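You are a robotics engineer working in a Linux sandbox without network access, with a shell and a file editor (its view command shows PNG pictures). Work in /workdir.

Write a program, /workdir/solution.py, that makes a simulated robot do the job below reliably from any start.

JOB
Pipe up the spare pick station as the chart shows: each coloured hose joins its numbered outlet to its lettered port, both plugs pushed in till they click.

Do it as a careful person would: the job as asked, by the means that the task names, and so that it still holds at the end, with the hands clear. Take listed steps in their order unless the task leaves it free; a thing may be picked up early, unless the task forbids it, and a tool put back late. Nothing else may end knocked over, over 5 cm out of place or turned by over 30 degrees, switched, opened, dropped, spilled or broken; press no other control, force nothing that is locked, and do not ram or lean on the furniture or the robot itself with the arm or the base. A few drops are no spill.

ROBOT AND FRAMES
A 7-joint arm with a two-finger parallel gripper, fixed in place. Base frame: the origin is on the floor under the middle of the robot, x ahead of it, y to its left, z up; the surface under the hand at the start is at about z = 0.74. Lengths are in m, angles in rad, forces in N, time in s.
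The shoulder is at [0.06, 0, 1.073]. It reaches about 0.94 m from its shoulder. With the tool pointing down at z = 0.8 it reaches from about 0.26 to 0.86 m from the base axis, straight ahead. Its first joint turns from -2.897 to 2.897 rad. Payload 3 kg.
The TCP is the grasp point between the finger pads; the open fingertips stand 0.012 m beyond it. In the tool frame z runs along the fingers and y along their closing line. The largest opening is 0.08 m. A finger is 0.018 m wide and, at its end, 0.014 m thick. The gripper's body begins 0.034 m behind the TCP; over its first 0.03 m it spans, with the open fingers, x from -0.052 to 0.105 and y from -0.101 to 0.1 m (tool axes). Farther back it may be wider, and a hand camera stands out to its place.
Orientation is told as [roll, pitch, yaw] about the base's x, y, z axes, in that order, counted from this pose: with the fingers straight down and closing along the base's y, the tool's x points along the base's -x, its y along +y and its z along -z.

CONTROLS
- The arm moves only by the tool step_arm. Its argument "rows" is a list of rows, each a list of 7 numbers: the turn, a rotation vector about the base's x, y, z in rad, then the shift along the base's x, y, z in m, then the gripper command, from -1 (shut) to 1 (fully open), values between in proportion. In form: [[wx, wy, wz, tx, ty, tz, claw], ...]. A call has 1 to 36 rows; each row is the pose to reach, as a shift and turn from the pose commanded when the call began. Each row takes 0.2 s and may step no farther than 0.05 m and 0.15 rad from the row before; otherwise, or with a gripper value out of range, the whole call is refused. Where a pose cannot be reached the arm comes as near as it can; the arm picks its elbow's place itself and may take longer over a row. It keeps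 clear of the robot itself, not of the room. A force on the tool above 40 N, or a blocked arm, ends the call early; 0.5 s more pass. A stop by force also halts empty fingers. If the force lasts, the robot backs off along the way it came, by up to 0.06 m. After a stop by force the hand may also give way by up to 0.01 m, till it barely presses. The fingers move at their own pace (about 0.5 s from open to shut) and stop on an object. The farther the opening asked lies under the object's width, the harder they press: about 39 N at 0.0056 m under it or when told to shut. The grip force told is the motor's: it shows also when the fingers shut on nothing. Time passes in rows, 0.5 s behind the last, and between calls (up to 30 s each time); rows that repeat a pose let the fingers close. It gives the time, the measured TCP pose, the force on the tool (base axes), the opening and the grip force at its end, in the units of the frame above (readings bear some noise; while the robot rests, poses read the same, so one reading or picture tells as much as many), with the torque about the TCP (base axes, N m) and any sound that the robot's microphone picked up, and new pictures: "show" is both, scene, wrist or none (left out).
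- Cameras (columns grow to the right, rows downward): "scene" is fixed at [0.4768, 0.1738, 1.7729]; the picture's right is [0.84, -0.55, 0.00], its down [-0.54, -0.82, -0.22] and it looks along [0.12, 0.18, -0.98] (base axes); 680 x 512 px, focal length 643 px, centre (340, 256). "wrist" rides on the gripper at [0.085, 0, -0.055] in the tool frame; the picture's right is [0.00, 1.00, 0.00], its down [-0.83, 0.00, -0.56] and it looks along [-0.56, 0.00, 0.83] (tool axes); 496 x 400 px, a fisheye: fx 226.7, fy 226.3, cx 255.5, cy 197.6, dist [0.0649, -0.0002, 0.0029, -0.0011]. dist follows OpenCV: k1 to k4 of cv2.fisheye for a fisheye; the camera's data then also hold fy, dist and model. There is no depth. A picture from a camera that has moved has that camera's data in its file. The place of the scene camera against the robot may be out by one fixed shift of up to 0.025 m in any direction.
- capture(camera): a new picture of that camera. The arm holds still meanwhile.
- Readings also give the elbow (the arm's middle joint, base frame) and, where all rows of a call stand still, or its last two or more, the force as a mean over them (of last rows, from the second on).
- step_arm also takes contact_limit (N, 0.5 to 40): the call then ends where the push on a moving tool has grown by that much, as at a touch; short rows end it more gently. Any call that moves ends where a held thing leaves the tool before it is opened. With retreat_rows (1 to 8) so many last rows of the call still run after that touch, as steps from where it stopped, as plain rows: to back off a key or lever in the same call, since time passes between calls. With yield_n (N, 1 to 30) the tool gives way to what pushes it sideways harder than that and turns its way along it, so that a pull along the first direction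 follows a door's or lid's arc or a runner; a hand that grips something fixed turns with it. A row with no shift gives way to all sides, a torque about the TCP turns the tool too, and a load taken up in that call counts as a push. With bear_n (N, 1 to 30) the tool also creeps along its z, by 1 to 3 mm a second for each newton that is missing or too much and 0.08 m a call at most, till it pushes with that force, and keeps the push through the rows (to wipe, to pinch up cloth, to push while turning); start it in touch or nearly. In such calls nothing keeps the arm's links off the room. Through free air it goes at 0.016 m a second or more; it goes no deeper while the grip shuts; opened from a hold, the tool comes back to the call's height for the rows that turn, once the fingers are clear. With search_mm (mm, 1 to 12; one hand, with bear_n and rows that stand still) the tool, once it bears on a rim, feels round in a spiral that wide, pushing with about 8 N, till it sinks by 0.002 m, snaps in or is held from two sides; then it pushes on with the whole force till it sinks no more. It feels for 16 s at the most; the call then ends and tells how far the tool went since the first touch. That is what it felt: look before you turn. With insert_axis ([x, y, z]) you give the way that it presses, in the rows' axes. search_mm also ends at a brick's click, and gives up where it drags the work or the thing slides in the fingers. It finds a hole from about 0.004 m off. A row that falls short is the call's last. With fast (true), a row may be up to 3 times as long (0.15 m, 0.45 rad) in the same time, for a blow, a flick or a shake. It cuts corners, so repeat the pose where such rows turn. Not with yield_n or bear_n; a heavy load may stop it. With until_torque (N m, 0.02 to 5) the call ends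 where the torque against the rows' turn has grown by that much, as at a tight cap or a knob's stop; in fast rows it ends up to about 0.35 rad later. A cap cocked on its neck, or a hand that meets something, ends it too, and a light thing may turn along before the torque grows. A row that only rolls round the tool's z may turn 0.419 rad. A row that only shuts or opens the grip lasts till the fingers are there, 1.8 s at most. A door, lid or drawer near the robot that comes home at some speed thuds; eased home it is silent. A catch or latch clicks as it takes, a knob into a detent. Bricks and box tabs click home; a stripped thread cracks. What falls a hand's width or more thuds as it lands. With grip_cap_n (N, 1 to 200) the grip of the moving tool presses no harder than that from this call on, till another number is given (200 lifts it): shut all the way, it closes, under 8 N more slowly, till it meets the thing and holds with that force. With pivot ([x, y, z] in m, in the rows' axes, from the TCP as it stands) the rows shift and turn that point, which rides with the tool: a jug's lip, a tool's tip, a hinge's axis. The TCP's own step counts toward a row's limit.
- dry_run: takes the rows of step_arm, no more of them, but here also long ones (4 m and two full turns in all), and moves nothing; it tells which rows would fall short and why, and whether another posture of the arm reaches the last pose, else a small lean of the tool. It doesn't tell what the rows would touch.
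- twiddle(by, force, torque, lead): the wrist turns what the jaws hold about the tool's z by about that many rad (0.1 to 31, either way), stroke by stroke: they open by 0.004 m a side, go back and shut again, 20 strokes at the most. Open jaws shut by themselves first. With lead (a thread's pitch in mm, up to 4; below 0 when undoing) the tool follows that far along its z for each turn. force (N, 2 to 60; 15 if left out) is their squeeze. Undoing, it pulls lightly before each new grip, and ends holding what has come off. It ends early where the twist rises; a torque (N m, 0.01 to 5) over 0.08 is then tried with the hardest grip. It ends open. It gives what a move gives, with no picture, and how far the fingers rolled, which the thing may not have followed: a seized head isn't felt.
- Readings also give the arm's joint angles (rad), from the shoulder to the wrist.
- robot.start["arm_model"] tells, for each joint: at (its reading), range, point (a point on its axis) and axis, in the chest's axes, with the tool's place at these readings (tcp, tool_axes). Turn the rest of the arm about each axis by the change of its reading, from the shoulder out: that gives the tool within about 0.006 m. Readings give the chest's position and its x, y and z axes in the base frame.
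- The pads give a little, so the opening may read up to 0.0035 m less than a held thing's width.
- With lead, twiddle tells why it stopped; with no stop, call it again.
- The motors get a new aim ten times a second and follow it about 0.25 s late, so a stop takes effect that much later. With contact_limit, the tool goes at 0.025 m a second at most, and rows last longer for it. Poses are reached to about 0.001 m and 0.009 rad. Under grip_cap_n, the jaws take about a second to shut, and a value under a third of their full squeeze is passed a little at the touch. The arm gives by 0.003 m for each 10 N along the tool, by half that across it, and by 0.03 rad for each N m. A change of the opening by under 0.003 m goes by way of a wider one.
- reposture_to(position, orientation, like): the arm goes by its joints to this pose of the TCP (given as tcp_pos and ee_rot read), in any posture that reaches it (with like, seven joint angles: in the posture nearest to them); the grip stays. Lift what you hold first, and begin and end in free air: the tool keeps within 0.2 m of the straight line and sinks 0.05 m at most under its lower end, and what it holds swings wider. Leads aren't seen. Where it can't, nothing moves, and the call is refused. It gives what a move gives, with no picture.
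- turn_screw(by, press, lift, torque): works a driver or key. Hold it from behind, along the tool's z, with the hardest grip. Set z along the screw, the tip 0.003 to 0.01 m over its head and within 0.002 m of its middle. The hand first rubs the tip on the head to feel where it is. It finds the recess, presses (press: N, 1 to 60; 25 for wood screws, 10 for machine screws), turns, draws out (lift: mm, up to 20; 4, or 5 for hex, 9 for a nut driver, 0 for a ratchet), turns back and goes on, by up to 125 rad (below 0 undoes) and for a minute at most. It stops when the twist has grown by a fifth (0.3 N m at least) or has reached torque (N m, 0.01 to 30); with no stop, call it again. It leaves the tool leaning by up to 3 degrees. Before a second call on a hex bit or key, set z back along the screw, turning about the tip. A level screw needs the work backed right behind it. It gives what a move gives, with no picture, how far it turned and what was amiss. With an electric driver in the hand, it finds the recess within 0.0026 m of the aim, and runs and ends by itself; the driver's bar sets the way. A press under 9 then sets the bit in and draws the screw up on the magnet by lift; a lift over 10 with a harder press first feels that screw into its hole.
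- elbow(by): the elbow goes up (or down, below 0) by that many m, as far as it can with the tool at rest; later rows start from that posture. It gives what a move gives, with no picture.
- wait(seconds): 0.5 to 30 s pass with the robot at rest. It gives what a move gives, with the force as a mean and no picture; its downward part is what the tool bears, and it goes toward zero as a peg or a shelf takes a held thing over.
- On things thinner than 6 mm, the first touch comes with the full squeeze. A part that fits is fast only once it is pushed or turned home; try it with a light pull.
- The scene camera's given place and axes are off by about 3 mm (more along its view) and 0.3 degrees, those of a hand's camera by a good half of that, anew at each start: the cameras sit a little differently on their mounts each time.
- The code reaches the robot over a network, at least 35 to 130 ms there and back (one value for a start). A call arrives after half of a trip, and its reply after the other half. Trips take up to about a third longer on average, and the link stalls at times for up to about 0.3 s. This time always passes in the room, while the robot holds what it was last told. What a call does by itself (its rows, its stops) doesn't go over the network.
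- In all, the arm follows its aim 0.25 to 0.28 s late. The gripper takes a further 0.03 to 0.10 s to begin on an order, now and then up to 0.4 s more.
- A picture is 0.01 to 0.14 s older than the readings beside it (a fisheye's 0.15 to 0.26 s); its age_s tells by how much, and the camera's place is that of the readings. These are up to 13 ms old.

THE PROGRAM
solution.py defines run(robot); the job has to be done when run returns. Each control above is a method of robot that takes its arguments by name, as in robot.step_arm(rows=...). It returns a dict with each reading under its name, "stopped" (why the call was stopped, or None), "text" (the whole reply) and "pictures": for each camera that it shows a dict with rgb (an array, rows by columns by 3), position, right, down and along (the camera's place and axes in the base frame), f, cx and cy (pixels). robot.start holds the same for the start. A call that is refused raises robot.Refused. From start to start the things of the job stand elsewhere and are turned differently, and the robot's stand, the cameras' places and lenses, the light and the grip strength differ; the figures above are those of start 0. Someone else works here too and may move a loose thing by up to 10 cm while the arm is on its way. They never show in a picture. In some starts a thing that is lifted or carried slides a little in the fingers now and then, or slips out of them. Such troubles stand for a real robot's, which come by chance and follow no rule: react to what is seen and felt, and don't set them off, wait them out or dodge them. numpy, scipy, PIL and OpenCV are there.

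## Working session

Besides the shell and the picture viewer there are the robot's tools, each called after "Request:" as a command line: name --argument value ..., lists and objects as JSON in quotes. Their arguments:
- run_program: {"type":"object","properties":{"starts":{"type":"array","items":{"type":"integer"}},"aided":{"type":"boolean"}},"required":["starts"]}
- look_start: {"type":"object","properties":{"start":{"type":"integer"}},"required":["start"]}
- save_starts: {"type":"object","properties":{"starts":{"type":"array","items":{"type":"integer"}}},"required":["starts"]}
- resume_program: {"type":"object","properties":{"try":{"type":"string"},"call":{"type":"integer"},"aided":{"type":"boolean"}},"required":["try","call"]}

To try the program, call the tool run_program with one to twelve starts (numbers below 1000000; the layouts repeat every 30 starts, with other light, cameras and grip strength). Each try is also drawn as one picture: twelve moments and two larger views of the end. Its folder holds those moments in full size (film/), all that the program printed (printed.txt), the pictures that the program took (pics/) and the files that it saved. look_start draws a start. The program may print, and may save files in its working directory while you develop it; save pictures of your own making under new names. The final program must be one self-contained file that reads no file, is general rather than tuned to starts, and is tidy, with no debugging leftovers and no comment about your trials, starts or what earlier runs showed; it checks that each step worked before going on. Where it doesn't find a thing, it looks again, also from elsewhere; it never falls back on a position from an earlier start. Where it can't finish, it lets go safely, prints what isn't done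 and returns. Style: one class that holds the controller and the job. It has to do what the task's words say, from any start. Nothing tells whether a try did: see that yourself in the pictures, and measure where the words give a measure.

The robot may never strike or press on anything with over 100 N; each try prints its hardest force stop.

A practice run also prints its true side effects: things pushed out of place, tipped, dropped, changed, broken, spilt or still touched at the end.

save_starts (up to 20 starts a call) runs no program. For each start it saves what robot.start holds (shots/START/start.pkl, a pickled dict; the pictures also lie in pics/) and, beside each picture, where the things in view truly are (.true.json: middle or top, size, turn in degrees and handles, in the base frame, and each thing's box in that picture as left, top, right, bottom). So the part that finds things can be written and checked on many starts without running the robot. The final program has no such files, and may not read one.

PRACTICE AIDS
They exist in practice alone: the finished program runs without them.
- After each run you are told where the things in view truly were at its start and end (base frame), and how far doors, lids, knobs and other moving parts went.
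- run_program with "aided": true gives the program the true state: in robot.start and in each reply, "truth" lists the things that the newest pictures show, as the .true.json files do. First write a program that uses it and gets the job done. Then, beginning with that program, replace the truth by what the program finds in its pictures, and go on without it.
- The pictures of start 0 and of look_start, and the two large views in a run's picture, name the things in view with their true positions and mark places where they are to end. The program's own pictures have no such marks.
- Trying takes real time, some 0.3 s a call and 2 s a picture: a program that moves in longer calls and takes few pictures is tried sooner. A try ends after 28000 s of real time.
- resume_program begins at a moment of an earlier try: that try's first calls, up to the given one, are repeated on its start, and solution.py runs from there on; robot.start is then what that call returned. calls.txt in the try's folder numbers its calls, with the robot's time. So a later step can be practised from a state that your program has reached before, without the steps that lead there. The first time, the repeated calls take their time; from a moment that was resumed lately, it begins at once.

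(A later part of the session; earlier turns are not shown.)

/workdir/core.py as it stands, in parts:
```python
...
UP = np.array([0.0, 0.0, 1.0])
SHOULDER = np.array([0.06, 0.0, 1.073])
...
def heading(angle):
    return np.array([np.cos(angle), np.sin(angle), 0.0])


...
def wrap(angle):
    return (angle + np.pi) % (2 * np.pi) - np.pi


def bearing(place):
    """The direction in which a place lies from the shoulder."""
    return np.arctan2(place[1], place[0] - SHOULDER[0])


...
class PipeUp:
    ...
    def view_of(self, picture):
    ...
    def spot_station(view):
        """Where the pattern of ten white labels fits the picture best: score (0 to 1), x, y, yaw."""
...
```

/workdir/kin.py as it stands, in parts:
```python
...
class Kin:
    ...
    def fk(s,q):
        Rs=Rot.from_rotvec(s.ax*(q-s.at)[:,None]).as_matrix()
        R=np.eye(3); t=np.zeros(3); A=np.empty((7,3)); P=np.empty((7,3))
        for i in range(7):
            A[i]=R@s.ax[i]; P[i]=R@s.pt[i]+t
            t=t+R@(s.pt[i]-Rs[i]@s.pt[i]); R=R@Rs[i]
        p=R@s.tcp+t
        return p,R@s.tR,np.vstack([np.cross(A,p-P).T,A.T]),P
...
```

```bash
cd /workdir && sed -n 800,1100p core.py; cat dev.py; cat solution.py
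```

```text
        """How much farther than is best the held plug stands out of the fingers."""
        return self.held[0] @ self.held[1] - GRIP

    def regauge(self, colour):
        shift = self.gauge(colour) if self.holds() else None
        if shift is None:
            return False
        self.held = (self.held[0] + shift * self.held[1], self.held[1])
        return True

    def let_go(self, retreat):
        self.set_opening(AJAR, rows=2)
        self.held = None
        self.go(self.aim[0] + retreat, step=0.02)

    def shift_route(self, start, end, nose, loose):
        """Waypoints that move a plug; a loose hose that has to turn far is lifted clear and laid out anew."""
        swing = abs(yaw_and_tilt(*start)[0] - yaw_and_tilt(*end)[0])
        low = [(end[0] + 0.05 * UP, end[1]), (end[0] + 0.01 * UP, end[1])]
        if swing < (1.0 if loose else 2.0):
            return [(start[0] + 0.05 * UP, start[1]), *low]
        if loose:
            above = end[0] - 0.17 * nose
            return [(start[0] + 0.05 * UP, start[1]), upright(*start, 1.02), upright(above, end[1], 1.02),
                    upright(above, end[1], 0.97), *low]
        return None

    def shift_plug(self, holds, goals, loose):
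        """Moves a plug that the hand cannot take at a slant to the first of the goals that it can get to."""
        def grasp(point, axis, slant, flip, skew):
            return self.grasp_pose(point, turn(skew * UP) @ axis, slant, flip)

        def cost(hold, way):
            pose = grasp(*hold[:2], *way)
            gap = min(self.clearance(*pose, AJAR), self.finger_room(*pose)[1] - 0.001)
            if gap < 0.001 or yaw_margin(*pose) < 0.3:
                return np.inf
            return (abs(way[0] - np.pi / 2) + abs(way[2]) + 15 * abs(hold[2]) + self.failures(*pose)
                    - 100 * min(gap, 0.008) - min(yaw_margin(*pose), 1))

        ways = itertools.product(np.radians([90, 75, 105, 60, 120]), (False, True), (0, -0.25, 0.25))
        options = sorted(((cost(hold, way), hold, way) for way in ways for hold in holds), key=lambda option: option[0])
        for _, (point, axis, offset), way in (option for option in options[:30] if option[0] < np.inf):
            start = grasp(point, axis, *way)
            by_hose = offset < COLLAR[0]
            start = start[0] + 0.003 * UP * (self.finger_room(*start)[0] < 0.001 and not by_hose), start[1]
            for middle, nose in goals[:12]:
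                place, axes = grasp(middle + offset * nose, nose, *way)
                end = np.r_[place[:2], max(start[0][2], place[2]) + 0.002], axes
                route = self.shift_route(start, end, nose, loose)
                if route and self.clearance(*end, AJAR) > 0.003 and yaw_margin(*end) > 0.3:
                    break
            else:
                continue
            if self.reaches(self.over(start[0] + 0.04 * UP, start[1], near=0.16) + [start] + route):
                self.debug("shift", self.to_station(middle)[:2], (nose @ self.frame)[:2], np.degrees(way[0]), way[1:], offset, len(route), self.clearance(*start, AJAR), self.awkwardness(middle, nose))
                if self.grab(*start, least=0.0 if by_hose else PLUG_WIDTHS[0]) and self.follow(route, step=0.025):
                    self.go(end[0], step=0.01)
                self.let_go(0.08 * UP)
                self.used_spots.append(middle)
                return True
        return False

    # -------------------------------------------------------------- plugging

    def plug_pose(self, socket, lean, held, height):
        """The tool's pose, leaning toward lean, that has a held plug upright with its tip this high over a socket."""
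        middle, axis = held
        axes = self.pointing(lean, np.arctan2(axis[0], axis[2]))
        return self.to_base(SOCKETS[socket]) + height * UP - axes @ (middle + NOSE[1] * axis), axes

    def leans(self, socket, held):
        """The directions in which the hand has room to lean at a socket, the best first."""
        wish = LEANS[socket]
        for lean in sorted(range(wish - 50, wish + 51, 5), key=lambda lean: abs(lean - wish)):
            pose = self.plug_pose(socket, lean, held, -0.012)
            if self.clearance(*pose, AJAR) > 0.002 and yaw_margin(*pose) > 0.3:
                yield lean

    def laying_route(self, socket, lean, trail, share):
        """Waypoints that lift a hose clear, touch its free plug down in the direction trail and draw it to a socket.

        The hanging hose falls the way that the held plug's tail is tipped; share (0 to 1) tips it toward trail.
        """
        place, axes = self.aim
        stage, lean_axes = self.plug_pose(socket, lean, self.held, 0.04)
        plumb = upright(stage, lean_axes, CRUISE_Z)[1]

        def tipped(angle, part):
            return turn(part * turn_between(plumb, turn(angle * np.cross(UP, trail)) @ lean_axes)) @ plumb

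        hanging = tipped(0.6, share)
        above = np.r_[(stage + TOUCHDOWN * trail + HANG * unit(hanging @ self.held[1] * [1, 1, 0]))[:2], CRUISE_Z]
        above = above if share else upright(above, hanging, CRUISE_Z)[0]
        hanging = turn(min(2.85 + YAW_MIDDLE + bearing(above) - yaw_and_tilt(stage, hanging)[0], 0) * UP) @ hanging
        crossing = self.to_station(place)[0] * self.to_station(above)[0] < 0
        height = 1.19 if crossing and self.seated else 1.08 if crossing else 1.01
        return [(place + 0.05 * UP, axes), upright(place, axes, height), upright(above, hanging, height), (above, hanging),
                (stage + 0.06 * trail + 0.025 * UP, tipped(0.35, max(share, 0.5))), (stage, lean_axes)]

    def tethered_route(self, socket, lean):
        """Waypoints that take a hose's second plug over the other hoses to a socket."""
        place, axes = self.aim
        stage, lean_axes = self.plug_pose(socket, lean, self.held, 0.045)
        inward = unit((self.origin - place) * [1, 1, 0])
        swung = sidelong(stage, lean_axes)
        return [(place + 0.03 * UP, axes), upright(place + 0.09 * inward, axes, 0.94),
                upright(stage + 0.02 * self.outward(lean), swung, 0.955), (np.r_[stage[:2], 0.93], swung),
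                (np.r_[stage[:2], 0.905], lean_axes), (stage, lean_axes)]

    def depth(self, socket):
        return SOCKETS[socket][2] - self.to_station(self.position + self.axes @ (self.held[0] + NOSE[1] * self.held[1]))[2]

    def press(self, socket, place, axes):
        """Pushes the held plug down from a pose over a socket, easing off side loads. Gives "in", "rim" or "off"."""
        if not self.go(place + 0.003 * UP, axes, step=0.015, rest=2):
            return "off"
        idle = self.force
        self.clicked = False
        for reach in (0.003, 0.0055, 0.008, 0.011, 0.0145, 0.0175, 0.020):
            self.send([(place - reach * UP, axes)] * 3)
            push = self.force - idle
            self.debug("press", reach, self.depth(socket), push @ self.frame, self.now.get("heard"))
            if self.clicked or self.now["stopped"] or push[2] > 26:
                break
            if push[2] > 5 and self.depth(socket) < 0.0025:
                return "rim"
            if push[2] < 3.5 and self.depth(socket) > 0.0085:
                return "off"
            place[:2] += 0.00015 * push[:2]
        return "in" if self.stays(idle) else "off"

    def stays(self, idle):
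        """Tries the held plug with a light pull."""
        seat = self.position
        ease = np.r_[self.aim[0][:2], seat[2]], self.aim[1]
        for lift in (0.0015, 0.0028, 0.004, 0.005):
            self.send([(ease[0] + lift * UP, ease[1])] * 3)
            pull = (idle - self.force)[2]
            self.debug("pull", pull, self.position[2] - seat[2], self.now.get("heard"))
            if self.position[2] - seat[2] > 0.0025:
                break
            if pull > 3:
                self.send([ease] * 2)
                return True
        return False

    def shove(self, socket):
        """Takes a plug that stands in a socket by its collar and pushes on its shoulder. Tells whether it is home."""
        axes = self.aim[1]
        mouth = self.to_base(SOCKETS[socket]) - axes @ FINGER_CORNER
        place = mouth + 0.0285 * UP
        self.set_opening(AJAR, rows=2)
        self.follow([(np.r_[self.aim[0][:2], place[2]], axes), (place, axes)], step=0.01, rest=1)
        self.set_opening(0.0)
        idle = self.force
        for reach in np.arange(0.005, 0.023, 0.0025):
            self.send([(place - reach * UP, axes)] * 3)
            self.debug("shove", reach, (self.position - mouth)[2], (self.force - idle) @ self.frame, self.now["gripper_width"])
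            if self.clicked or self.now["stopped"] or (self.force - idle)[2] > 27:
                break
        home = self.clicked or ((self.force - idle)[2] > 22 and (self.position - mouth)[2] < 0.0205)
        self.send([(np.r_[self.aim[0][:2], self.position[2]], axes)] * 2)
        return home

    def insert(self, colour, socket, lean):
        """Feels for a socket's hole with light touches and pushes the held plug in. Tells whether it found the hole."""
        if not self.regauge(colour) or abs(self.grip_error()) > 0.006:
            return False
        place, axes = self.plug_pose(socket, lean, self.held, 0.0)
        for along, across in PROBES:
            outcome = self.press(socket, place + along * self.outward(lean) + across * self.outward(lean + 90), axes)
            self.debug("insert", socket, along, across, outcome)
            if outcome == "in":
                return True
            self.go(np.r_[self.aim[0][:2], place[2] + 0.004], step=0.01)
            if outcome == "off":
                break
        return False

    def withdraw(self):
        """Lets go of a plug that stands in a socket and rises clear of the hoses."""
        self.let_go(-0.035 * self.axes[:, 2])
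        place, axes = np.r_[self.aim[0][:2], 0.97], self.aim[1]
        swung = sidelong(place, axes)
        rise = [(place - 0.10 * UP, axes)] if np.allclose(swung, axes) else [(place - 0.04 * UP, axes), (place, swung)]
        self.follow([*rise, upright(place, swung, CRUISE_Z)])

    def put_down(self, spots):
        """Lays the held plug on the first spot that the hand can get to, and lets go."""
        here = self.aim
        for spot in spots if self.holds() else []:
            place, axes = self.grasp_pose(*spot, SLANTS[0])
            inward = unit((self.origin - place) * [1, 1, 0])
            route = [(np.r_[here[0][:2], 0.93], here[1]), upright(*here, 0.955),
                     upright(place + 0.09 * inward, axes, 0.94), (place + 0.03 * UP, axes), (place + 0.008 * UP, axes)]
            if self.reaches(route):
                self.follow(route, step=0.03)
                break
        self.let_go(0.05 * UP)

    def deliver(self, colour, socket, trail):
        """Carries the held plug to a socket and pushes it home; trail is the way to lay a loose hose's other end."""
        for lean, share in itertools.product(self.leans(socket, self.held), (0,) if trail is None else (1, 0.5, 0)):
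            route = self.tethered_route(socket, lean) if trail is None else self.laying_route(socket, lean, trail, share)
            if self.reaches(route + [self.plug_pose(socket, lean, self.held, -0.012)]):
                break
        else:
            self.let_go(0.05 * UP)
            return
        self.debug("lean", lean, share)
        if self.carry(colour, route) and self.insert(colour, socket, lean):
            if self.clicked or self.shove(socket) or self.shove(socket):
                self.seated[socket] = colour
            self.withdraw()
        else:
            first = CHART[colour][0]
            self.put_down(self.trail_spots(first, TRAILS[first] + 30 * (trail is not None)))

    def slanted_grasps(self, middle, axis, loose):
        """The ways to take a plug for plugging, the best first: (middle, axis, slant). The fingers may turn it a little."""
        slants = SLANTS[:1] if loose else SLANTS[::-1] if axis[2] < 0 else SLANTS
        options = []
        for (rank, slant), skew in itertools.product(enumerate(slants), (0, -0.13, 0.13, -0.26, 0.26, -0.38, 0.38)):
            turned = turn(skew * UP) @ axis
            turned[2] = axis[2]
            way = middle + 0.005 * (turned - axis), turned, slant
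            awkward = self.awkwardness(*way) + 0.4 * self.failures(*self.grasp_pose(*way))
            if awkward < 1:
                options.append((awkward + 0.3 * rank + 2 * abs(skew), way))
        self.debug("ways", [round(option[0], 2) for option in options])
        return [way for _, way in sorted(options, key=lambda option: option[0])]

    def advance(self, colour, socket):
        """Does the next thing that brings a loose plug nearer to a socket. Tells whether there was any."""
        first = CHART[colour][0]
        loose = socket == first
        for middle, axis in self.loose_plugs(colour, np.sign(np.cos(np.radians(TRAILS[first])))):
            trails = self.trail_spots(first, TRAILS[first])
            for way in self.slanted_grasps(middle, axis, loose):
                start = self.grasp_pose(*way)
                if self.reaches(self.over(start[0] + 0.04 * UP, start[1], near=0.16) + [start]):
                    self.debug("way", np.degrees(way[2]), np.degrees(np.cross(axis, way[1])[2]), self.clearance(*start, AJAR))
                    if self.pick(colour, *way):
                        self.deliver(colour, socket, trails[0][1] if loose else None)
                    else:
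                        self.failed_grasps.append(start)
                    return True
            goals = self.lane_spots(middle, axis) if loose else trails
            if (self.shift_plug([(middle + offset * axis, axis, offset) for offset in (0, -0.007, 0.007)], goals, loose)
                    or self.shift_plug(self.hose_holds(colour, middle, axis), goals, loose)):
                return True
        return False

    def plug_in(self, colour, socket):
        self.failed_grasps, self.used_spots = [], []
        for _ in range(ATTEMPTS):
            if socket in self.seated or not self.advance(colour, socket):
                break
        return socket in self.seated

    def carry(self, colour, route):
        return self.follow(route, step=0.03, rest=1)

    def debug(self, *values):
        pass
import sys,pickle,time,numpy as np,traceback
np.set_printoptions(precision=3,suppress=True,linewidth=220)
import core
from core import *
def fmt(x):
    if isinstance(x,(float,np.floating)): return '%.4f'%x
    if isinstance(x,(list,tuple)): return '('+' '.join(map(fmt,x))+')'
    return str(x)
class Dev(PipeUp):
    def __init__(s,robot):
        s.log=[]; s.f=open('dev.txt','w'); s.g=open('calls_dev.txt','w'); s.tag=''; s.T=[]; s.keys=set(robot.start)|{'mean force','truth'}; super().__init__(robot)
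    def note(s,*a): print('%6.1f'%s.now['time_s'],*map(fmt,a),file=s.f,flush=True)
    def debug(s,*a):
        if a[0]=='measure':
            out=[]
            for m,ax,lk in a[2:]:
                t=s.near(a[1],m)
                e=None if t is None else ((m+0.0025*ax-t['centre'])@np.c_[unit(ax*[1,1,0]),np.cross(UP,unit(ax*[1,1,0])),UP]*1000).round(1)
                out+=['| err',e,'yaw %.1f'%((np.degrees(np.arctan2(ax[1],ax[0]))-t['yaw'])%180-90) if t else '','z %.4f pitch %.1f lk %.2f'%(m[2],np.degrees(np.arcsin(ax[2])),lk)]
            s.note('measure',a[1],*out); return
        if a[0]=='press':
            s.pr=getattr(s,'pr',[])+['%.0f/%.1f%s%s'%(a[1]*1000,a[2]*1000,a[3].round().astype(int),a[4] or '')]; return
        if getattr(s,'pr',None): pr=s.pr; s.pr=[]; s.note('press',*pr)
        if a[0]=='gauge':
            m=s.position+s.axes@s.held[0]; t=s.near(a[1],m)
            if t:
                ax=s.axes@s.held[1]; e=(t['centre']-m-0.0025*ax)@np.c_[ax,s.axes[:,1],np.cross(ax,s.axes[:,1])]*1000
                a=(*a,'true shift',e.round(1),'w',s.now['gripper_width'],'tilt',t.get('tilt'))
        s.note(*a)
    def near(s,col,m):
        T=[t for t in s.T if t['name']==col+' hose plug']
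        return min(T,key=lambda t:np.linalg.norm(t['centre']-m)) if T else None
    def send(s,poses,**o):
        r=super().send(poses,**o); n=s.now
        err=np.linalg.norm(s.position-poses[-1][0]); ang=np.linalg.norm(turn_between(poses[-1][1],s.axes))
        print('%6.1f'%n['time_s'],len(poses),s.to_station(s.position) if s.origin is not None else '','F',n.get('mean force',n['ft_force']),'w',n['gripper_width'],'q',np.round(n['joint angles'],2),o,file=s.g,flush=True)
        if n['stopped']: s.note('   STOP',n['stopped'][:110])
        elif not r or ang>0.03: s.note('   SHORT',err,ang,np.round(n['joint angles'],2),''); print(n['text'],file=s.g)
        if 'heard' in n: s.note('   HEARD',n['heard'])
        s.extra(n)
        return r
    def extra(s,n):
        new=set(n)-s.keys
        if new: s.keys|=new; s.note('   KEY',[(k,str(n[k])[:60]) for k in new if k not in ('heard','joints allow a turn about the tool\'s z of')])
    def reaches(s,w):
        r=s.robot.dry_run(rows=s.rows(s.path(w,0.3,0.6)[:36]))
        if 'would fall short' in r: s.note('   dry',len(s.path(w,0.3,0.6)),r['would fall short'][:110])
        return 'would fall short' not in r
    def look(s,camera='wrist',tag=None):
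        r=s.robot.capture(camera=camera); s.T=r.get('truth') or []
        v=s.view_of(r['pictures'][camera])
        s.log.append({**v,'rgb':v['rgb'].clip(0,255).astype(np.uint8),'cam':camera,'tag':'%s %.0f'%(tag or sys._getframe(1).f_code.co_name,s.now['time_s']),'t':s.now['time_s'],'truth':s.T,'held':s.held,'origin':s.origin,'frame':s.frame,'seated':dict(s.seated)}); return v
    def st(s,t=''):
        o=s.now; s.note(t,o['tcp_pos'],'err',(s.position-s.aim[0])*1000,turn_between(s.aim[1],s.axes).round(3),'F',o.get('mean force',o['ft_force']),'w',o['gripper_width'],o['grasp_force'],'q',np.round(o['joint angles'],2))
    def save(s): pickle.dump(s.log,open('log.pkl','wb'))
    def carry(s,colour,route):
        P=[]
        parts=[route[:4],route[4:5],route[5:]] if colour not in s.seated.values() and s.film else [route]
        for part in parts:
            r=super().carry(colour,part)
            if not s.film: return r
            s.look('scene','carry')
            P+=[[s.to_station(t['centre']).round(3) for t in s.T if t['name']==colour+' hose plug' and np.linalg.norm(t['centre']-s.position)>0.03]]
            if not r: break
        s.note('  carry',r,*P)
        return r
    film=False
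import sys; sys.path.insert(0,'/workdir')
from dev import *
def run(robot):
    a=Dev(robot)
    try: job(a,robot)
    except Exception: a.note(traceback.format_exc()[-400:])
    finally: a.save()
def job(a,robot):
    a.film=False
    a.note(a.find_station(),a.origin,a.mount_error)
    for s in LEANS:
        col=next(c for c in CHART if s in CHART[c])
        a.note('=====',col,s)
        if not a.plug_in(col,s): a.look('scene'); break
    a.note('seated',''.join(a.seated))
    a.look('scene')
```

View /workdir/start0/pics/000_scene.png

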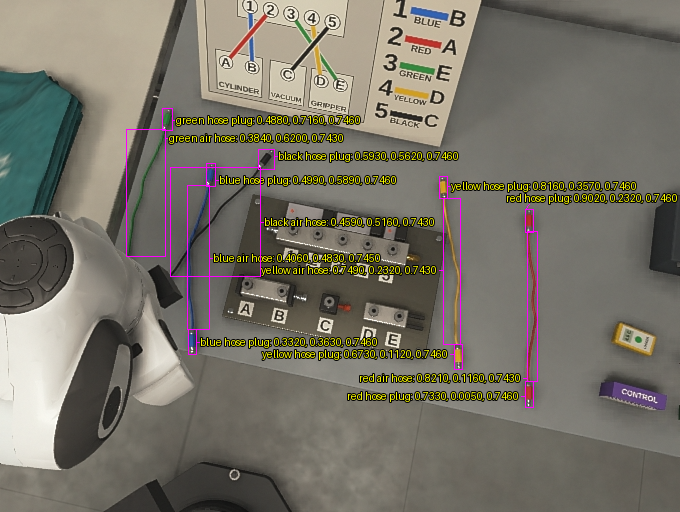

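```bash
cd /workdir && ls; ls -d runs/* tries/* 2>/dev/null | tail -15; cat rep.sh brief.sh tilt.py t_wr2.py
```

```text
__pycache__
ba.pkl
ba.py
bk_cases.pkl
brief.sh
cam.py
coarse.pkl
col.py
core.py
core_v0.py
core_v1.py
core_v2.py
core_v3.py
core_v4.py
core_v5.py
core_v6.py
dev.py
ex1.py
ex2.py
ex3.py
ex4.py
ex5.py
ex6.py
idx.py
ih_cases.pkl
kin.py
land.py
lib0.py
mont.py
moved.py
pics
pl1.py
rep.sh
runs
shots
show.py
sol_plan.py
solution.py
start0
t_bk.py
t_bk2.py
t_bk3.py
t_bk4.py
t_ch.py
t_cl.py
t_f.py
t_ih.py
t_ihv.py
t_loc.py
t_plug.py
t_rank.py
t_sl.py
t_sv.py
t_tr.py
t_wr.py
t_wr2.py
tilt.py
v
runs/030_start12
runs/030_start21
runs/030_start26
runs/031_start31
runs/031_start32
runs/031_start34
runs/031_start35
runs/031_start36
runs/031_start37
runs/031_start39
runs/031_start40
runs/031_start41
runs/031_start43
runs/031_start44
runs/031_start45
#!/bin/bash
# rep.sh RUN [width] [from-pattern]
for d in /workdir/runs/$1*; do echo "== $d"; grep -v "it sank and\|HEARD snap" $d/dev.txt | sed 's/(1 is at the shoulder)//; s/; another posture.*//; s/  */ /g; s/\([0-9]\.[0-9][0-9][0-9]\)[0-9]/\1/g; s/| err.*| err/err/; s/ 0\./ ./g; s/\[0\./[./g; s/-0\./-./g' | awk -v p="${3:-.}" '$0~p{f=1} f' | cut -c1-${2:-150}; done
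#!/bin/bash
./rep.sh $1 ${2:-140} "${3:-.}" | grep -v "^ *[0-9.]* \(pull\|flat\|lean\|gauge\|insert\|shove\)\|()$\|press.*snap$" | grep -v "measure.*lk \(.9\|1\.\)" | sed 's/^ *\([0-9]*\)\.[0-9]* /\1 /' | awk '$2=="dry"{n++;next} {if(n)printf "(dry x%d) ",n; n=0; print}' | head -${4:-70}
import re,glob,sys
for f in sorted(glob.glob('/workdir/runs/%s*/dev.txt'%sys.argv[1])):
    o=[];prev=None;s=''
    for l in open(f):
        w=l.split()
        if len(w)<2: continue
        if '=====' in l: s=w[-1]; o.append(s+':')
        if not o: continue
        if w[1]=='way': o[-1]+='P'
        if w[1]=='shift': o[-1]+='>'
        if w[1]=='hose': o[-1]+='h'
        if w[1]=='flat': o[-1]+='.'
        if w[1]=='STOP': o[-1]+='{STOP}' if 'force' in l else '{%s}'%' '.join(w[5:9])
        if w[1]=='SHORT' and prev!='ins': o[-1]+='{short}'
        if w[1]=='HEARD' and 'snap' not in l: o[-1]+='{%s}'%w[2]
        if w[1]=='lean': prev='lean'
        m=re.search(r'true shift \[(.*)\] w \S+ tilt (\d+)',l)
        if m and prev=='lean':
            if int(m[2])>5: o[-1]+='t%s'%m[2]
            prev=None
        if w[1]=='insert': o[-1]+=w[-1][0]; prev='ins' if w[-1]=='in' else None
        if w[1]=='shove' and o[-1][-1]!='S': o[-1]+='S'
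    print(f.split('/')[-2][4:],' '.join(x for x in o if not x.endswith(':P.i')))
import re,glob,pickle,numpy as np,sys
from kin import Kin
from core import *
np.set_printoptions(precision=3,suppress=True,linewidth=200)
K=Kin(pickle.load(open('shots/6/start.pkl','rb')))
D=[]
for d in sorted(glob.glob('runs/03[01]*')):
    last=-99
    for l in open(d+'/calls_dev.txt'):
        m=re.match(r' *([\d.]+) \d+ \[(.*?)\] F.* q \[(.*?)\]',l)
        if not m or len(m[2].split())<3: continue
        t=float(m[1]); q=np.array(m[3].split(),float)
        if float(m[2].split()[2])<.77 and t>last+12:
            last=t; p,R,J,P=K.fk(q); D.append((p,R,q,J[3:,5],P[5]))
print(len(D))
p,R,q,ax,W=D[3]; print(R.T@ax,R.T@(W-p),q[6],np.cos(q[6]),np.sin(q[6]))
def pred(p,R,x):
    j7=p-0.207*R[:,2]; out=heading(bearing(j7)); left=np.cross(UP,out)
    r=np.linalg.norm((j7-SHOULDER)[:2])
    E=SHOULDER+out*(x[0]+x[1]*r)+UP*(x[2]+x[3]*r)-x[4]*(R[:,2]@left)*left
    d=R.T@(E-j7); return -np.arctan2(d[1],d[0])
f=lambda x:[wrap(pred(p,R,x)-q[6]) for p,R,q,_,_ in D]
r=least_squares(f,[0,.4,.35,0,.2],loss='cauchy',f_scale=.15); e=np.abs(f(r.x)); print(r.x,np.percentile(e,[50,80,90,95,99]))
for k in np.argsort(-e)[:14]: print('%.2f'%e[k],D[k][2],'%.2f %.2f'%(D[k][1][:,2]@heading(bearing(D[k][0])),D[k][1][2,2]))
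print()
def fore(p,R):
    j7=p-0.207*R[:,2]; rel=j7-SHOULDER; out=heading(bearing(j7)); L=min(np.linalg.norm(rel),0.76)
    drop=np.arctan2(-rel[2],rel@out)+np.arccos(np.clip((L*L+0.44**2-0.33**2)/(2*L*0.44),-1,1))
    left=np.cross(UP,out)
    return np.cos(drop)*out-np.sin(drop)*UP+0.15*(R[:,2]@left)*left,out,drop
E=[];rows=[]
for p,R,q,_,_ in D:
    f,out,drop=fore(p,R); d=-R.T@f; e=wrap(-np.arctan2(d[1],d[0])-q[6]); E.append(abs(e))
    above=R[:,2]@(np.sin(drop)*out+np.cos(drop)*UP)
    if above>-0.1 or q[5]<0.2: rows.append((above,np.degrees(drop),R[:,2]@out,R[:,2]@np.cross(UP,out),q[2],q[4],q[5],e))
print(np.percentile(E,[50,80,90,95,99]))
for r in sorted(rows)[::-1][:44]: print('ab %.2f drop %.0f out %.2f left %.2f q3 %.1f q5 %.1f q6 %.2f e %.1f'%r)
```

```bash
cd /workdir && cat land.py; python3 land.py 031 black 5; python3 tilt.py 031; grep -h "KEY" runs/031*/dev.txt | cut -c1-170 | grep -v "\[\]" | head -20
```

```text
import pickle,glob,sys,re,numpy as np
np.set_printoptions(precision=3,suppress=True,linewidth=200)
col,first=sys.argv[2],sys.argv[3]
for d in sorted(glob.glob('runs/%s*'%sys.argv[1])):
    L=pickle.load(open(d+'/log.pkl','rb')); dev=open(d+'/dev.txt').read()
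    if '===== %s %s'%(col,first) not in dev: continue
    part=dev[dev.index('===== %s %s'%(col,first)):]; ln=re.search(r'lean (\S+ \S+)',part)
    nxt=part.split('=====')[2] if part.count('=====')>1 else ''
    for p in L:
        if first in p['seated'] and p['cam']=='wrist':
            T=[((t['centre']-p['origin'])@p['frame'],t) for t in p['truth'] if t['name']==col+' hose plug']
            T=[x for x in T if x[0][2]<.79]
            if T: print(d[5:],'o',p['origin'][:2].round(2),ln[1],T[0][0],'tilt',T[0][1]['tilt'],'yaw',(T[0][1]['yaw']+135+90)%180-90); break
031_start31 o [0.55 0.36] 30 0 [ 0.185 -0.036  0.747] tilt 77 yaw -27.0
031_start32 o [0.44 0.26] 45 0 [0.228 0.026 0.746] tilt 90 yaw 28.0
031_start34 o [0.44 0.33] 45 0 [0.224 0.037 0.745] tilt 90 yaw 35.0
031_start35 o [0.44 0.19] 45 1 [0.21  0.096 0.745] tilt 90 yaw 52.0
031_start36 o [0.51 0.26] 45 0 [ 0.222 -0.059  0.746] tilt 85 yaw 0.0
031_start37 o [0.51 0.19] 45 0 [ 0.096 -0.151  0.753] tilt 50 yaw -55.0
031_start39 o [0.44 0.19] 45 1 [0.179 0.142 0.745] tilt 89 yaw 80.0
031_start40 o [0.4  0.29] 45 1 [0.237 0.044 0.745] tilt 90 yaw 32.0
031_start41 o [0.48 0.22] 45 0 [ 0.222 -0.045  0.746] tilt 87 yaw 10.0
031_start43 o [0.55 0.29] 45 0 [0.094 0.148 0.747] tilt 74 yaw -42.0
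031_start44 o [0.51 0.33] 45 0 [ 0.169 -0.108  0.752] tilt 55 yaw -17.0
031_start45 o [0.55 0.29] 45 0 [ 0.218 -0.069  0.747] tilt 74 yaw -6.0
start31 1:>P.i 2:P.t20roP.i A:P.t11oP.i B:>P.i E:P.t8rri 3:>P.i 4:P.P...i 5:>P.rri C:
start32 1:>P.i 2:P.rri A:>P..i D:>P.i 3:P..i C:P.t7i
start34 A:P..i E:>P.i 4:P..i 5:>P.i
start35 A:PP.i E:>P.i 3:>P.i C:P{4: the arm was}>P.P.i
start36 E:>P.i C:>P.i
start37 1:>P.i 2:P.t7rri D:>P.i E:>P.t8rri 3:h>P.i 4:P..i 5:>P.i C:
start39 1:>P.i D:>P.i C:>P.i
start40 1:>P.i 3:>P.i 5:P.{thud}i C:P.P.i
start41 1:>P.rri 3:>P..i C:>P.P..i
start43 1:P..i A:P.t14iS B:P.t8i D:P.ri E:P.t6i 4:P...P.i C:>P...P.P.P.ri
start44 1:>P.i B:P.t8rri D:>P.i 3:>P.i 4:P.t7i 5:P..i
start45 A:P.t10rriS E:>P.i 3:P..P.i
   4.9    KEY ()
 113.3    KEY ()
 647.7    KEY ((the forearm leant on something, up to 5 N ))
 650.2    KEY ((the forearm leant on something, up to 4 N ))
 688.4    KEY ((out of reach, approached as far as the arm can row 1 (row 1: the arm is stretched; short by 0.003 m and 0.0))
   3.8    KEY ()
 118.6    KEY ()
   4.8    KEY ()
  92.2    KEY ()
   3.4    KEY ()
  83.0    KEY ()
 620.9    KEY ((the forearm leant on something, up to 5 N ))
 622.3    KEY ((stops so far 1) (the forearm leant on something, up to 47 N ) (stopped in row 4 the arm was blocked (forearm on something outside); the comm))
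 623.3    KEY ((the forearm leant on something, up to 23 N ))
   4.1    KEY ()
  90.1    KEY ()
 428.6    KEY ((the forearm leant on something, up to 7 N ))
 430.0    KEY ((the forearm leant on something, up to 6 N ))
 437.4    KEY ((the forearm leant on something, up to 4 N ))
 471.8    KEY ((the forearm leant on something, up to 19 N ))
```

```bash
cd /workdir && cat kin.py t_wr.py; for d in runs/031*; do echo $d $(head -1 $d/dev.txt | cut -c1-120); done
```

```text
import numpy as np,pickle
from lib0 import *
class Kin:
    def __init__(s,start):
        m=start['arm_model']; c=np.array(start['chest position'])
        s.at=np.array(m['at']); s.lim=np.array(m['range']); s.pt=np.array(m['point'])+c; s.ax=np.array([unit(a) for a in m['axis']])
        s.tcp=np.array(m['tcp'])+c; s.tR=Rot.from_matrix(np.array(m['tool_axes']).T).as_matrix()
    def fk(s,q):
        Rs=Rot.from_rotvec(s.ax*(q-s.at)[:,None]).as_matrix()
        R=np.eye(3); t=np.zeros(3); A=np.empty((7,3)); P=np.empty((7,3))
        for i in range(7):
            A[i]=R@s.ax[i]; P[i]=R@s.pt[i]+t
            t=t+R@(s.pt[i]-Rs[i]@s.pt[i]); R=R@Rs[i]
        p=R@s.tcp+t
        return p,R@s.tR,np.vstack([np.cross(A,p-P).T,A.T]),P
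    def ik(s,p,R,q,margin=0.05,it=60):
        q=np.array(q,float); lo=s.lim[:,0]+margin; hi=s.lim[:,1]-margin; lo[3]=0.35
        for k in range(it):
            pp,RR,J,_=s.fk(q); e=np.r_[p-pp,0.3*Rot.from_matrix(R@RR.T).as_rotvec()]; J[3:]*=0.3
            if np.linalg.norm(e)<5e-4: return q
            free=np.ones(7,bool)
            for _ in range(3):
                Jf=J*free; dq=Jf.T@np.linalg.solve(Jf@Jf.T+1e-4*np.eye(6),e)
                bad=((q<=lo)&(dq<0))|((q>=hi)&(dq>0))
                if not bad.any(): break
                free&=~bad
            q=np.clip(q+dq*min(1,0.4/(abs(dq).max()+1e-9)),lo,hi)
        return None
    def solve(s,p,R):
        hd=np.arctan2(p[1],p[0]-0.06); sols=[]
        for q3 in (0,0.7,-0.7):
            for q7 in (-2.6,-0.8,1.2):
                q=s.ik(p,R,[hd-q3*0.8,0.5,q3,1.8,0,0.9,q7],it=30)
                if q is not None: sols.append(q)
        return min(sols,key=lambda q:abs(q[2])+0.3*abs(q[4])) if sols else None
import re,glob,pickle,numpy as np,sys
from kin import Kin
from core import *
np.set_printoptions(precision=3,suppress=True,linewidth=200)
K=Kin(pickle.load(open('shots/6/start.pkl','rb')))
res=[]
for d in sorted(glob.glob('runs/03[01]*')):
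    L=pickle.load(open(d+'/log.pkl','rb')); o,F=L[-1]['origin'],L[-1]['frame']
    dev=open(d+'/dev.txt').read().split('\n')
    seat=[(float(l.split()[0]),l.split()[2]) for l in dev if ' insert ' in l and l.endswith(' in')]
    lean=[float(l.split()[0]) for l in dev if 'leant' in l]
    for l in open(d+'/calls_dev.txt'):
        m=re.match(r' *([\d.]+) \d+ \[(.*?)\] F.* q \[(.*?)\]',l)
        if not m: continue
        t=float(m[1]); q=np.array(m[3].split(),float); S=[s for tt,s in seat if tt<t]
        if not S: continue
        p,R,J,P=K.fk(q); W=(P[5]-o)@F; ax=J[3:,5]@F
        tops=np.array([SOCKETS[s] for s in S])+[0,0,.028]
        rel=tops-W; al=rel@ax; rad=np.linalg.norm(rel-np.outer(al,ax),axis=1)
        dist=np.hypot(rad,np.maximum(np.maximum(-.10-al,al-.10),0)); k=dist.argmin()
        res.append((dist[k],d[-7:],t,S[k],W,al[k],rad[k],any(0<=x-t<1.6 for x in lean),q[2],q[4],q[5]))
res.sort(key=lambda r:r[0]); seen=set()
for r in res:
    key=(r[1],int(r[2]/25))
    if key in seen: continue
    seen.add(key)
    if r[0]>0.095: break
    print('%.3f %s %.0f %s W%s along %.3f rad %.3f %s q3 %.1f q5 %.1f q6 %.1f'%r)
runs/031_start31 4.9 KEY ()
runs/031_start32 3.8 KEY ()
runs/031_start34 4.8 KEY ()
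runs/031_start35 3.4 KEY ()
runs/031_start36 4.1 KEY ()
runs/031_start37 3.3 KEY ()
runs/031_start39 3.3 KEY ()
runs/031_start40 3.5 KEY ()
runs/031_start41 5.5 KEY ()
runs/031_start43 4.3 KEY ()
runs/031_start44 4.3 KEY ()
runs/031_start45 5.1 KEY ()
```

```bash
cd /workdir && cat > t_wr3.py <<'E'
import re,glob,pickle,numpy as np,sys
from kin import Kin
from core import *
np.set_printoptions(precision=3,suppress=True,linewidth=200)
K=Kin(pickle.load(open('shots/6/start.pkl','rb')))
print(K.lim.T)
D=[]
for d in sorted(glob.glob('runs/03[01]*')):
    last=-99
    for l in open(d+'/calls_dev.txt'):
        m=re.match(r' *([\d.]+) \d+ \[(.*?)\] F.* q \[(.*?)\]',l)
        if not m or len(m[2].split())<3: continue
        t=float(m[1]); q=np.array(m[3].split(),float)
        if float(m[2].split()[2])<.77 and t>last+12:
            last=t; p,R,J,P=K.fk(q); D.append((p,R,q,d[-2:],t))
def roll(p,R):
    j7=p-0.207*R[:,2]; out=heading(bearing(j7)); left=np.cross(UP,out); r=np.linalg.norm((j7-SHOULDER)[:2])
    x,y,_=((0.6-2.1*r)*out+(1.5-r)*UP-0.23*(R[:,2]@left)*left)@R
    return -np.arctan2(y,x)
e=np.abs([wrap(roll(p,R)-q[6]) for p,R,q,_,_ in D]); print(len(D),np.percentile(e,[50,80,90,95,99]))
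rows=[]
for p,R,q,s,t in D:
    j7=p-0.207*R[:,2]; out=heading(bearing(j7)); r=np.linalg.norm((j7-SHOULDER)[:2])
    if R[:,2]@out>0.2: rows.append((R[:,2]@out,R[:,2]@heading(bearing(p)),R[:,2]@np.cross(UP,out),r,q[2],q[4],q[5],wrap(roll(p,R)-q[6]),s,t))
for r in sorted(rows)[::-1][:60]: print('out %.2f (%.2f) left %.2f r %.2f q3 %.1f q5 %.1f q6 %.2f e %.1f %s %.0f'%r)
E
python3 t_wr3.py
```

```text
[[-2.862 -1.728 -2.862  0.105 -2.862 -0.576 -3.648]
 [ 2.862  1.728  2.862  3.037  2.862  3.124  2.077]]
229 [0.092 0.191 0.26  0.358 0.866]
out 0.49 (0.49) left 0.05 r 0.74 q3 -0.6 q5 1.1 q6 0.48 e 0.4 31 747
out 0.43 (0.50) left -0.47 r 0.50 q3 -0.9 q5 -0.3 q6 -0.24 e 1.1 34 692
out 0.43 (0.50) left -0.47 r 0.47 q3 -0.7 q5 -1.9 q6 0.07 e -0.2 41 694
out 0.43 (0.50) left -0.46 r 0.47 q3 -1.0 q5 -0.8 q6 -0.32 e 0.7 32 691
out 0.43 (0.50) left -0.47 r 0.48 q3 -0.9 q5 -0.5 q6 -0.28 e 0.9 41 667
out 0.42 (0.49) left -0.47 r 0.46 q3 -0.8 q5 -0.1 q6 -0.30 e 1.4 40 584
out 0.42 (0.49) left -0.47 r 0.47 q3 -0.7 q5 -1.9 q6 0.06 e -0.2 41 707
out 0.41 (0.51) left 0.59 r 0.53 q3 0.9 q5 1.0 q6 -0.06 e -0.2 32 277
out 0.40 (0.47) left -0.49 r 0.56 q3 -0.7 q5 -1.0 q6 0.02 e 0.2 41 532
out 0.40 (0.48) left -0.49 r 0.52 q3 -0.9 q5 -1.0 q6 -0.12 e 0.3 36 597
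out 0.39 (0.47) left -0.48 r 0.47 q3 -0.8 q5 -1.8 q6 -0.04 e -0.3 35 511
out 0.38 (0.47) left -0.51 r 0.47 q3 -0.7 q5 -1.7 q6 0.13 e -0.1 40 607
out 0.38 (0.45) left -0.50 r 0.57 q3 -0.6 q5 -1.0 q6 0.10 e 0.1 43 732
out 0.35 (0.45) left 0.63 r 0.69 q3 0.1 q5 1.2 q6 0.62 e 0.1 37 171
out 0.32 (0.43) left -0.55 r 0.47 q3 -0.4 q5 -1.7 q6 0.34 e -0.0 35 687
out 0.32 (0.43) left -0.55 r 0.47 q3 -0.6 q5 -1.6 q6 0.24 e -0.0 35 711
out 0.31 (0.42) left -0.54 r 0.48 q3 -0.4 q5 -1.6 q6 0.33 e -0.0 39 655
out 0.30 (0.32) left -0.25 r 0.53 q3 -0.4 q5 -0.3 q6 -0.01 e 0.4 45 694
out 0.30 (0.38) left -0.56 r 0.67 q3 -0.4 q5 -0.7 q6 0.41 e 0.0 31 661
out 0.29 (0.29) left -0.02 r 0.52 q3 0.0 q5 -0.4 q6 0.01 e -0.3 34 210
out 0.29 (0.37) left -0.55 r 0.67 q3 -0.4 q5 -0.7 q6 0.41 e 0.0 31 648
out 0.28 (0.40) left -0.57 r 0.45 q3 -0.6 q5 -1.6 q6 0.24 e -0.0 12 643
out 0.27 (0.29) left 0.27 r 0.50 q3 0.4 q5 0.9 q6 0.05 e -0.1 41 230
out 0.26 (0.28) left 0.31 r 0.66 q3 0.1 q5 0.7 q6 0.41 e 0.1 31 394
out 0.24 (0.34) left -0.59 r 0.60 q3 -0.5 q5 -0.9 q6 0.38 e -0.0 43 677
out 0.23 (0.33) left -0.58 r 0.60 q3 -0.4 q5 -0.9 q6 0.38 e -0.0 43 689
out 0.23 (0.25) left 0.24 r 0.65 q3 -0.0 q5 0.6 q6 0.41 e 0.2 t0 216
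out 0.23 (0.28) left 0.36 r 0.46 q3 0.5 q5 1.2 q6 0.12 e -0.1 40 259
out 0.22 (0.33) left -0.60 r 0.61 q3 -0.6 q5 -0.7 q6 0.34 e 0.1 43 712
out 0.22 (0.27) left 0.37 r 0.46 q3 0.5 q5 1.2 q6 0.12 e -0.1 41 284
out 0.21 (0.24) left 0.29 r 0.60 q3 0.1 q5 0.7 q6 0.32 e 0.1 21 205
out 0.21 (0.23) left 0.22 r 0.61 q3 -0.1 q5 0.8 q6 0.38 e 0.3 43 195
out 0.21 (0.33) left -0.59 r 0.51 q3 -0.6 q5 -1.2 q6 0.30 e -0.0 39 494
out 0.21 (0.25) left -0.39 r 0.69 q3 -0.2 q5 -0.5 q6 0.52 e -0.0 31 631
out 0.21 (0.31) left -0.60 r 0.66 q3 -0.3 q5 -0.9 q6 0.56 e -0.1 45 574
out 0.20 (0.23) left 0.27 r 0.47 q3 0.2 q5 1.1 q6 0.14 e 0.0 39 214
```

```bash
cd /workdir && for d in runs/031*; do echo $(grep -m1 -v "KEY\|SHORT" $d/dev.txt | cut -c1-110); done; python3 - <<'E'
import pickle,numpy as np,core
class R: pass
for s in (0,3,7,12,16,21,26,29):
    r=R(); r.start=pickle.load(open('shots/%d/start.pkl'%s,'rb')); a=core.PipeUp(r)
    print(s,{k:np.round(a.spot_station(a.view_of(p)),2).tolist() for k,p in r.start['pictures'].items()})
E
grep -n "stopped in row\|leant" runs/031_start35/calls_dev.txt | head; python3 --version
```

```text
37.7 (84 0.9437) [ 0.547 0.363 -0. ] [-0.001 0.002 0.002 0.002 0.001 -0.002]
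38.1 (85 0.9719) [ 0.441 0.257 -0. ] [-0. -0.002 0.002 0.003 -0.002 0.001]
43.3 (81 0.9756) [0.44 0.327 0.001] [ 0.002 -0. -0.001 0.004 0. 0.002]
36.3 (86 0.9659) [0.44 0.186 0.001] [-0.001 0. 0. 0.004 -0.003 0.002]
41.8 (86 0.9508) [ 0.511 0.256 -0. ] [ 0.001 0.002 -0.003 0.003 -0.002 -0.003]
38.0 (86 0.9455) [0.511 0.186 0.001] [-0.002 0. -0.001 -0.002 0.004 -0.005]
36.4 (83 0.9558) [0.441 0.186 0.001] [ 0. -0.001 0. 0.001 -0.002 0.001]
37.2 (89 0.9736) [0.405 0.292 0.001] [ 0.002 -0. -0.002 0.005 0.002 0.001]
41.0 (88 0.9780) [ 0.476 0.221 -0. ] [ 0.002 -0. 0. 0.002 -0.004 0. ]
38.7 (83 0.9460) [0.547 0.292 0.001] [0.002 0.002 0.002 0.005 0.001 0.003]
41.1 (86 0.9660) [0.511 0.327 0.001] [ 0. -0. 0.001 0.006 -0.003 0.004]
43.4 (86 0.9715) [0.547 0.292 0.001] [ 0.001 -0. 0.001 0.006 -0.002 0.003]
0 {'scene': [0.91, 0.58, 0.35, -0.79], 'wrist': [1.0, 0.58, 0.33, -0.79]}
3 {'scene': [0.89, 0.51, 0.34, -0.79], 'wrist': [0.99, 0.51, 0.33, -0.79]}
7 {'scene': [1.0, 0.53, 0.18, -0.79], 'wrist': [0.95, 0.51, 0.19, -0.79]}
12 {'scene': [0.97, 0.41, 0.2, -0.79], 'wrist': [0.77, 0.4, 0.22, -0.79]}
16 {'scene': [0.99, 0.43, 0.2, -0.79], 'wrist': [0.69, 0.44, 0.19, -0.79]}
21 {'scene': [0.91, 0.52, 0.25, -0.79], 'wrist': [0.99, 0.51, 0.25, -0.79]}
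26 {'scene': [0.97, 0.5, 0.33, -0.79], 'wrist': [0.97, 0.51, 0.33, -0.79]}
29 {'scene': [1.0, 0.51, 0.33, -0.79], 'wrist': [0.93, 0.51, 0.33, -0.79]}
Python 3.13.15
```

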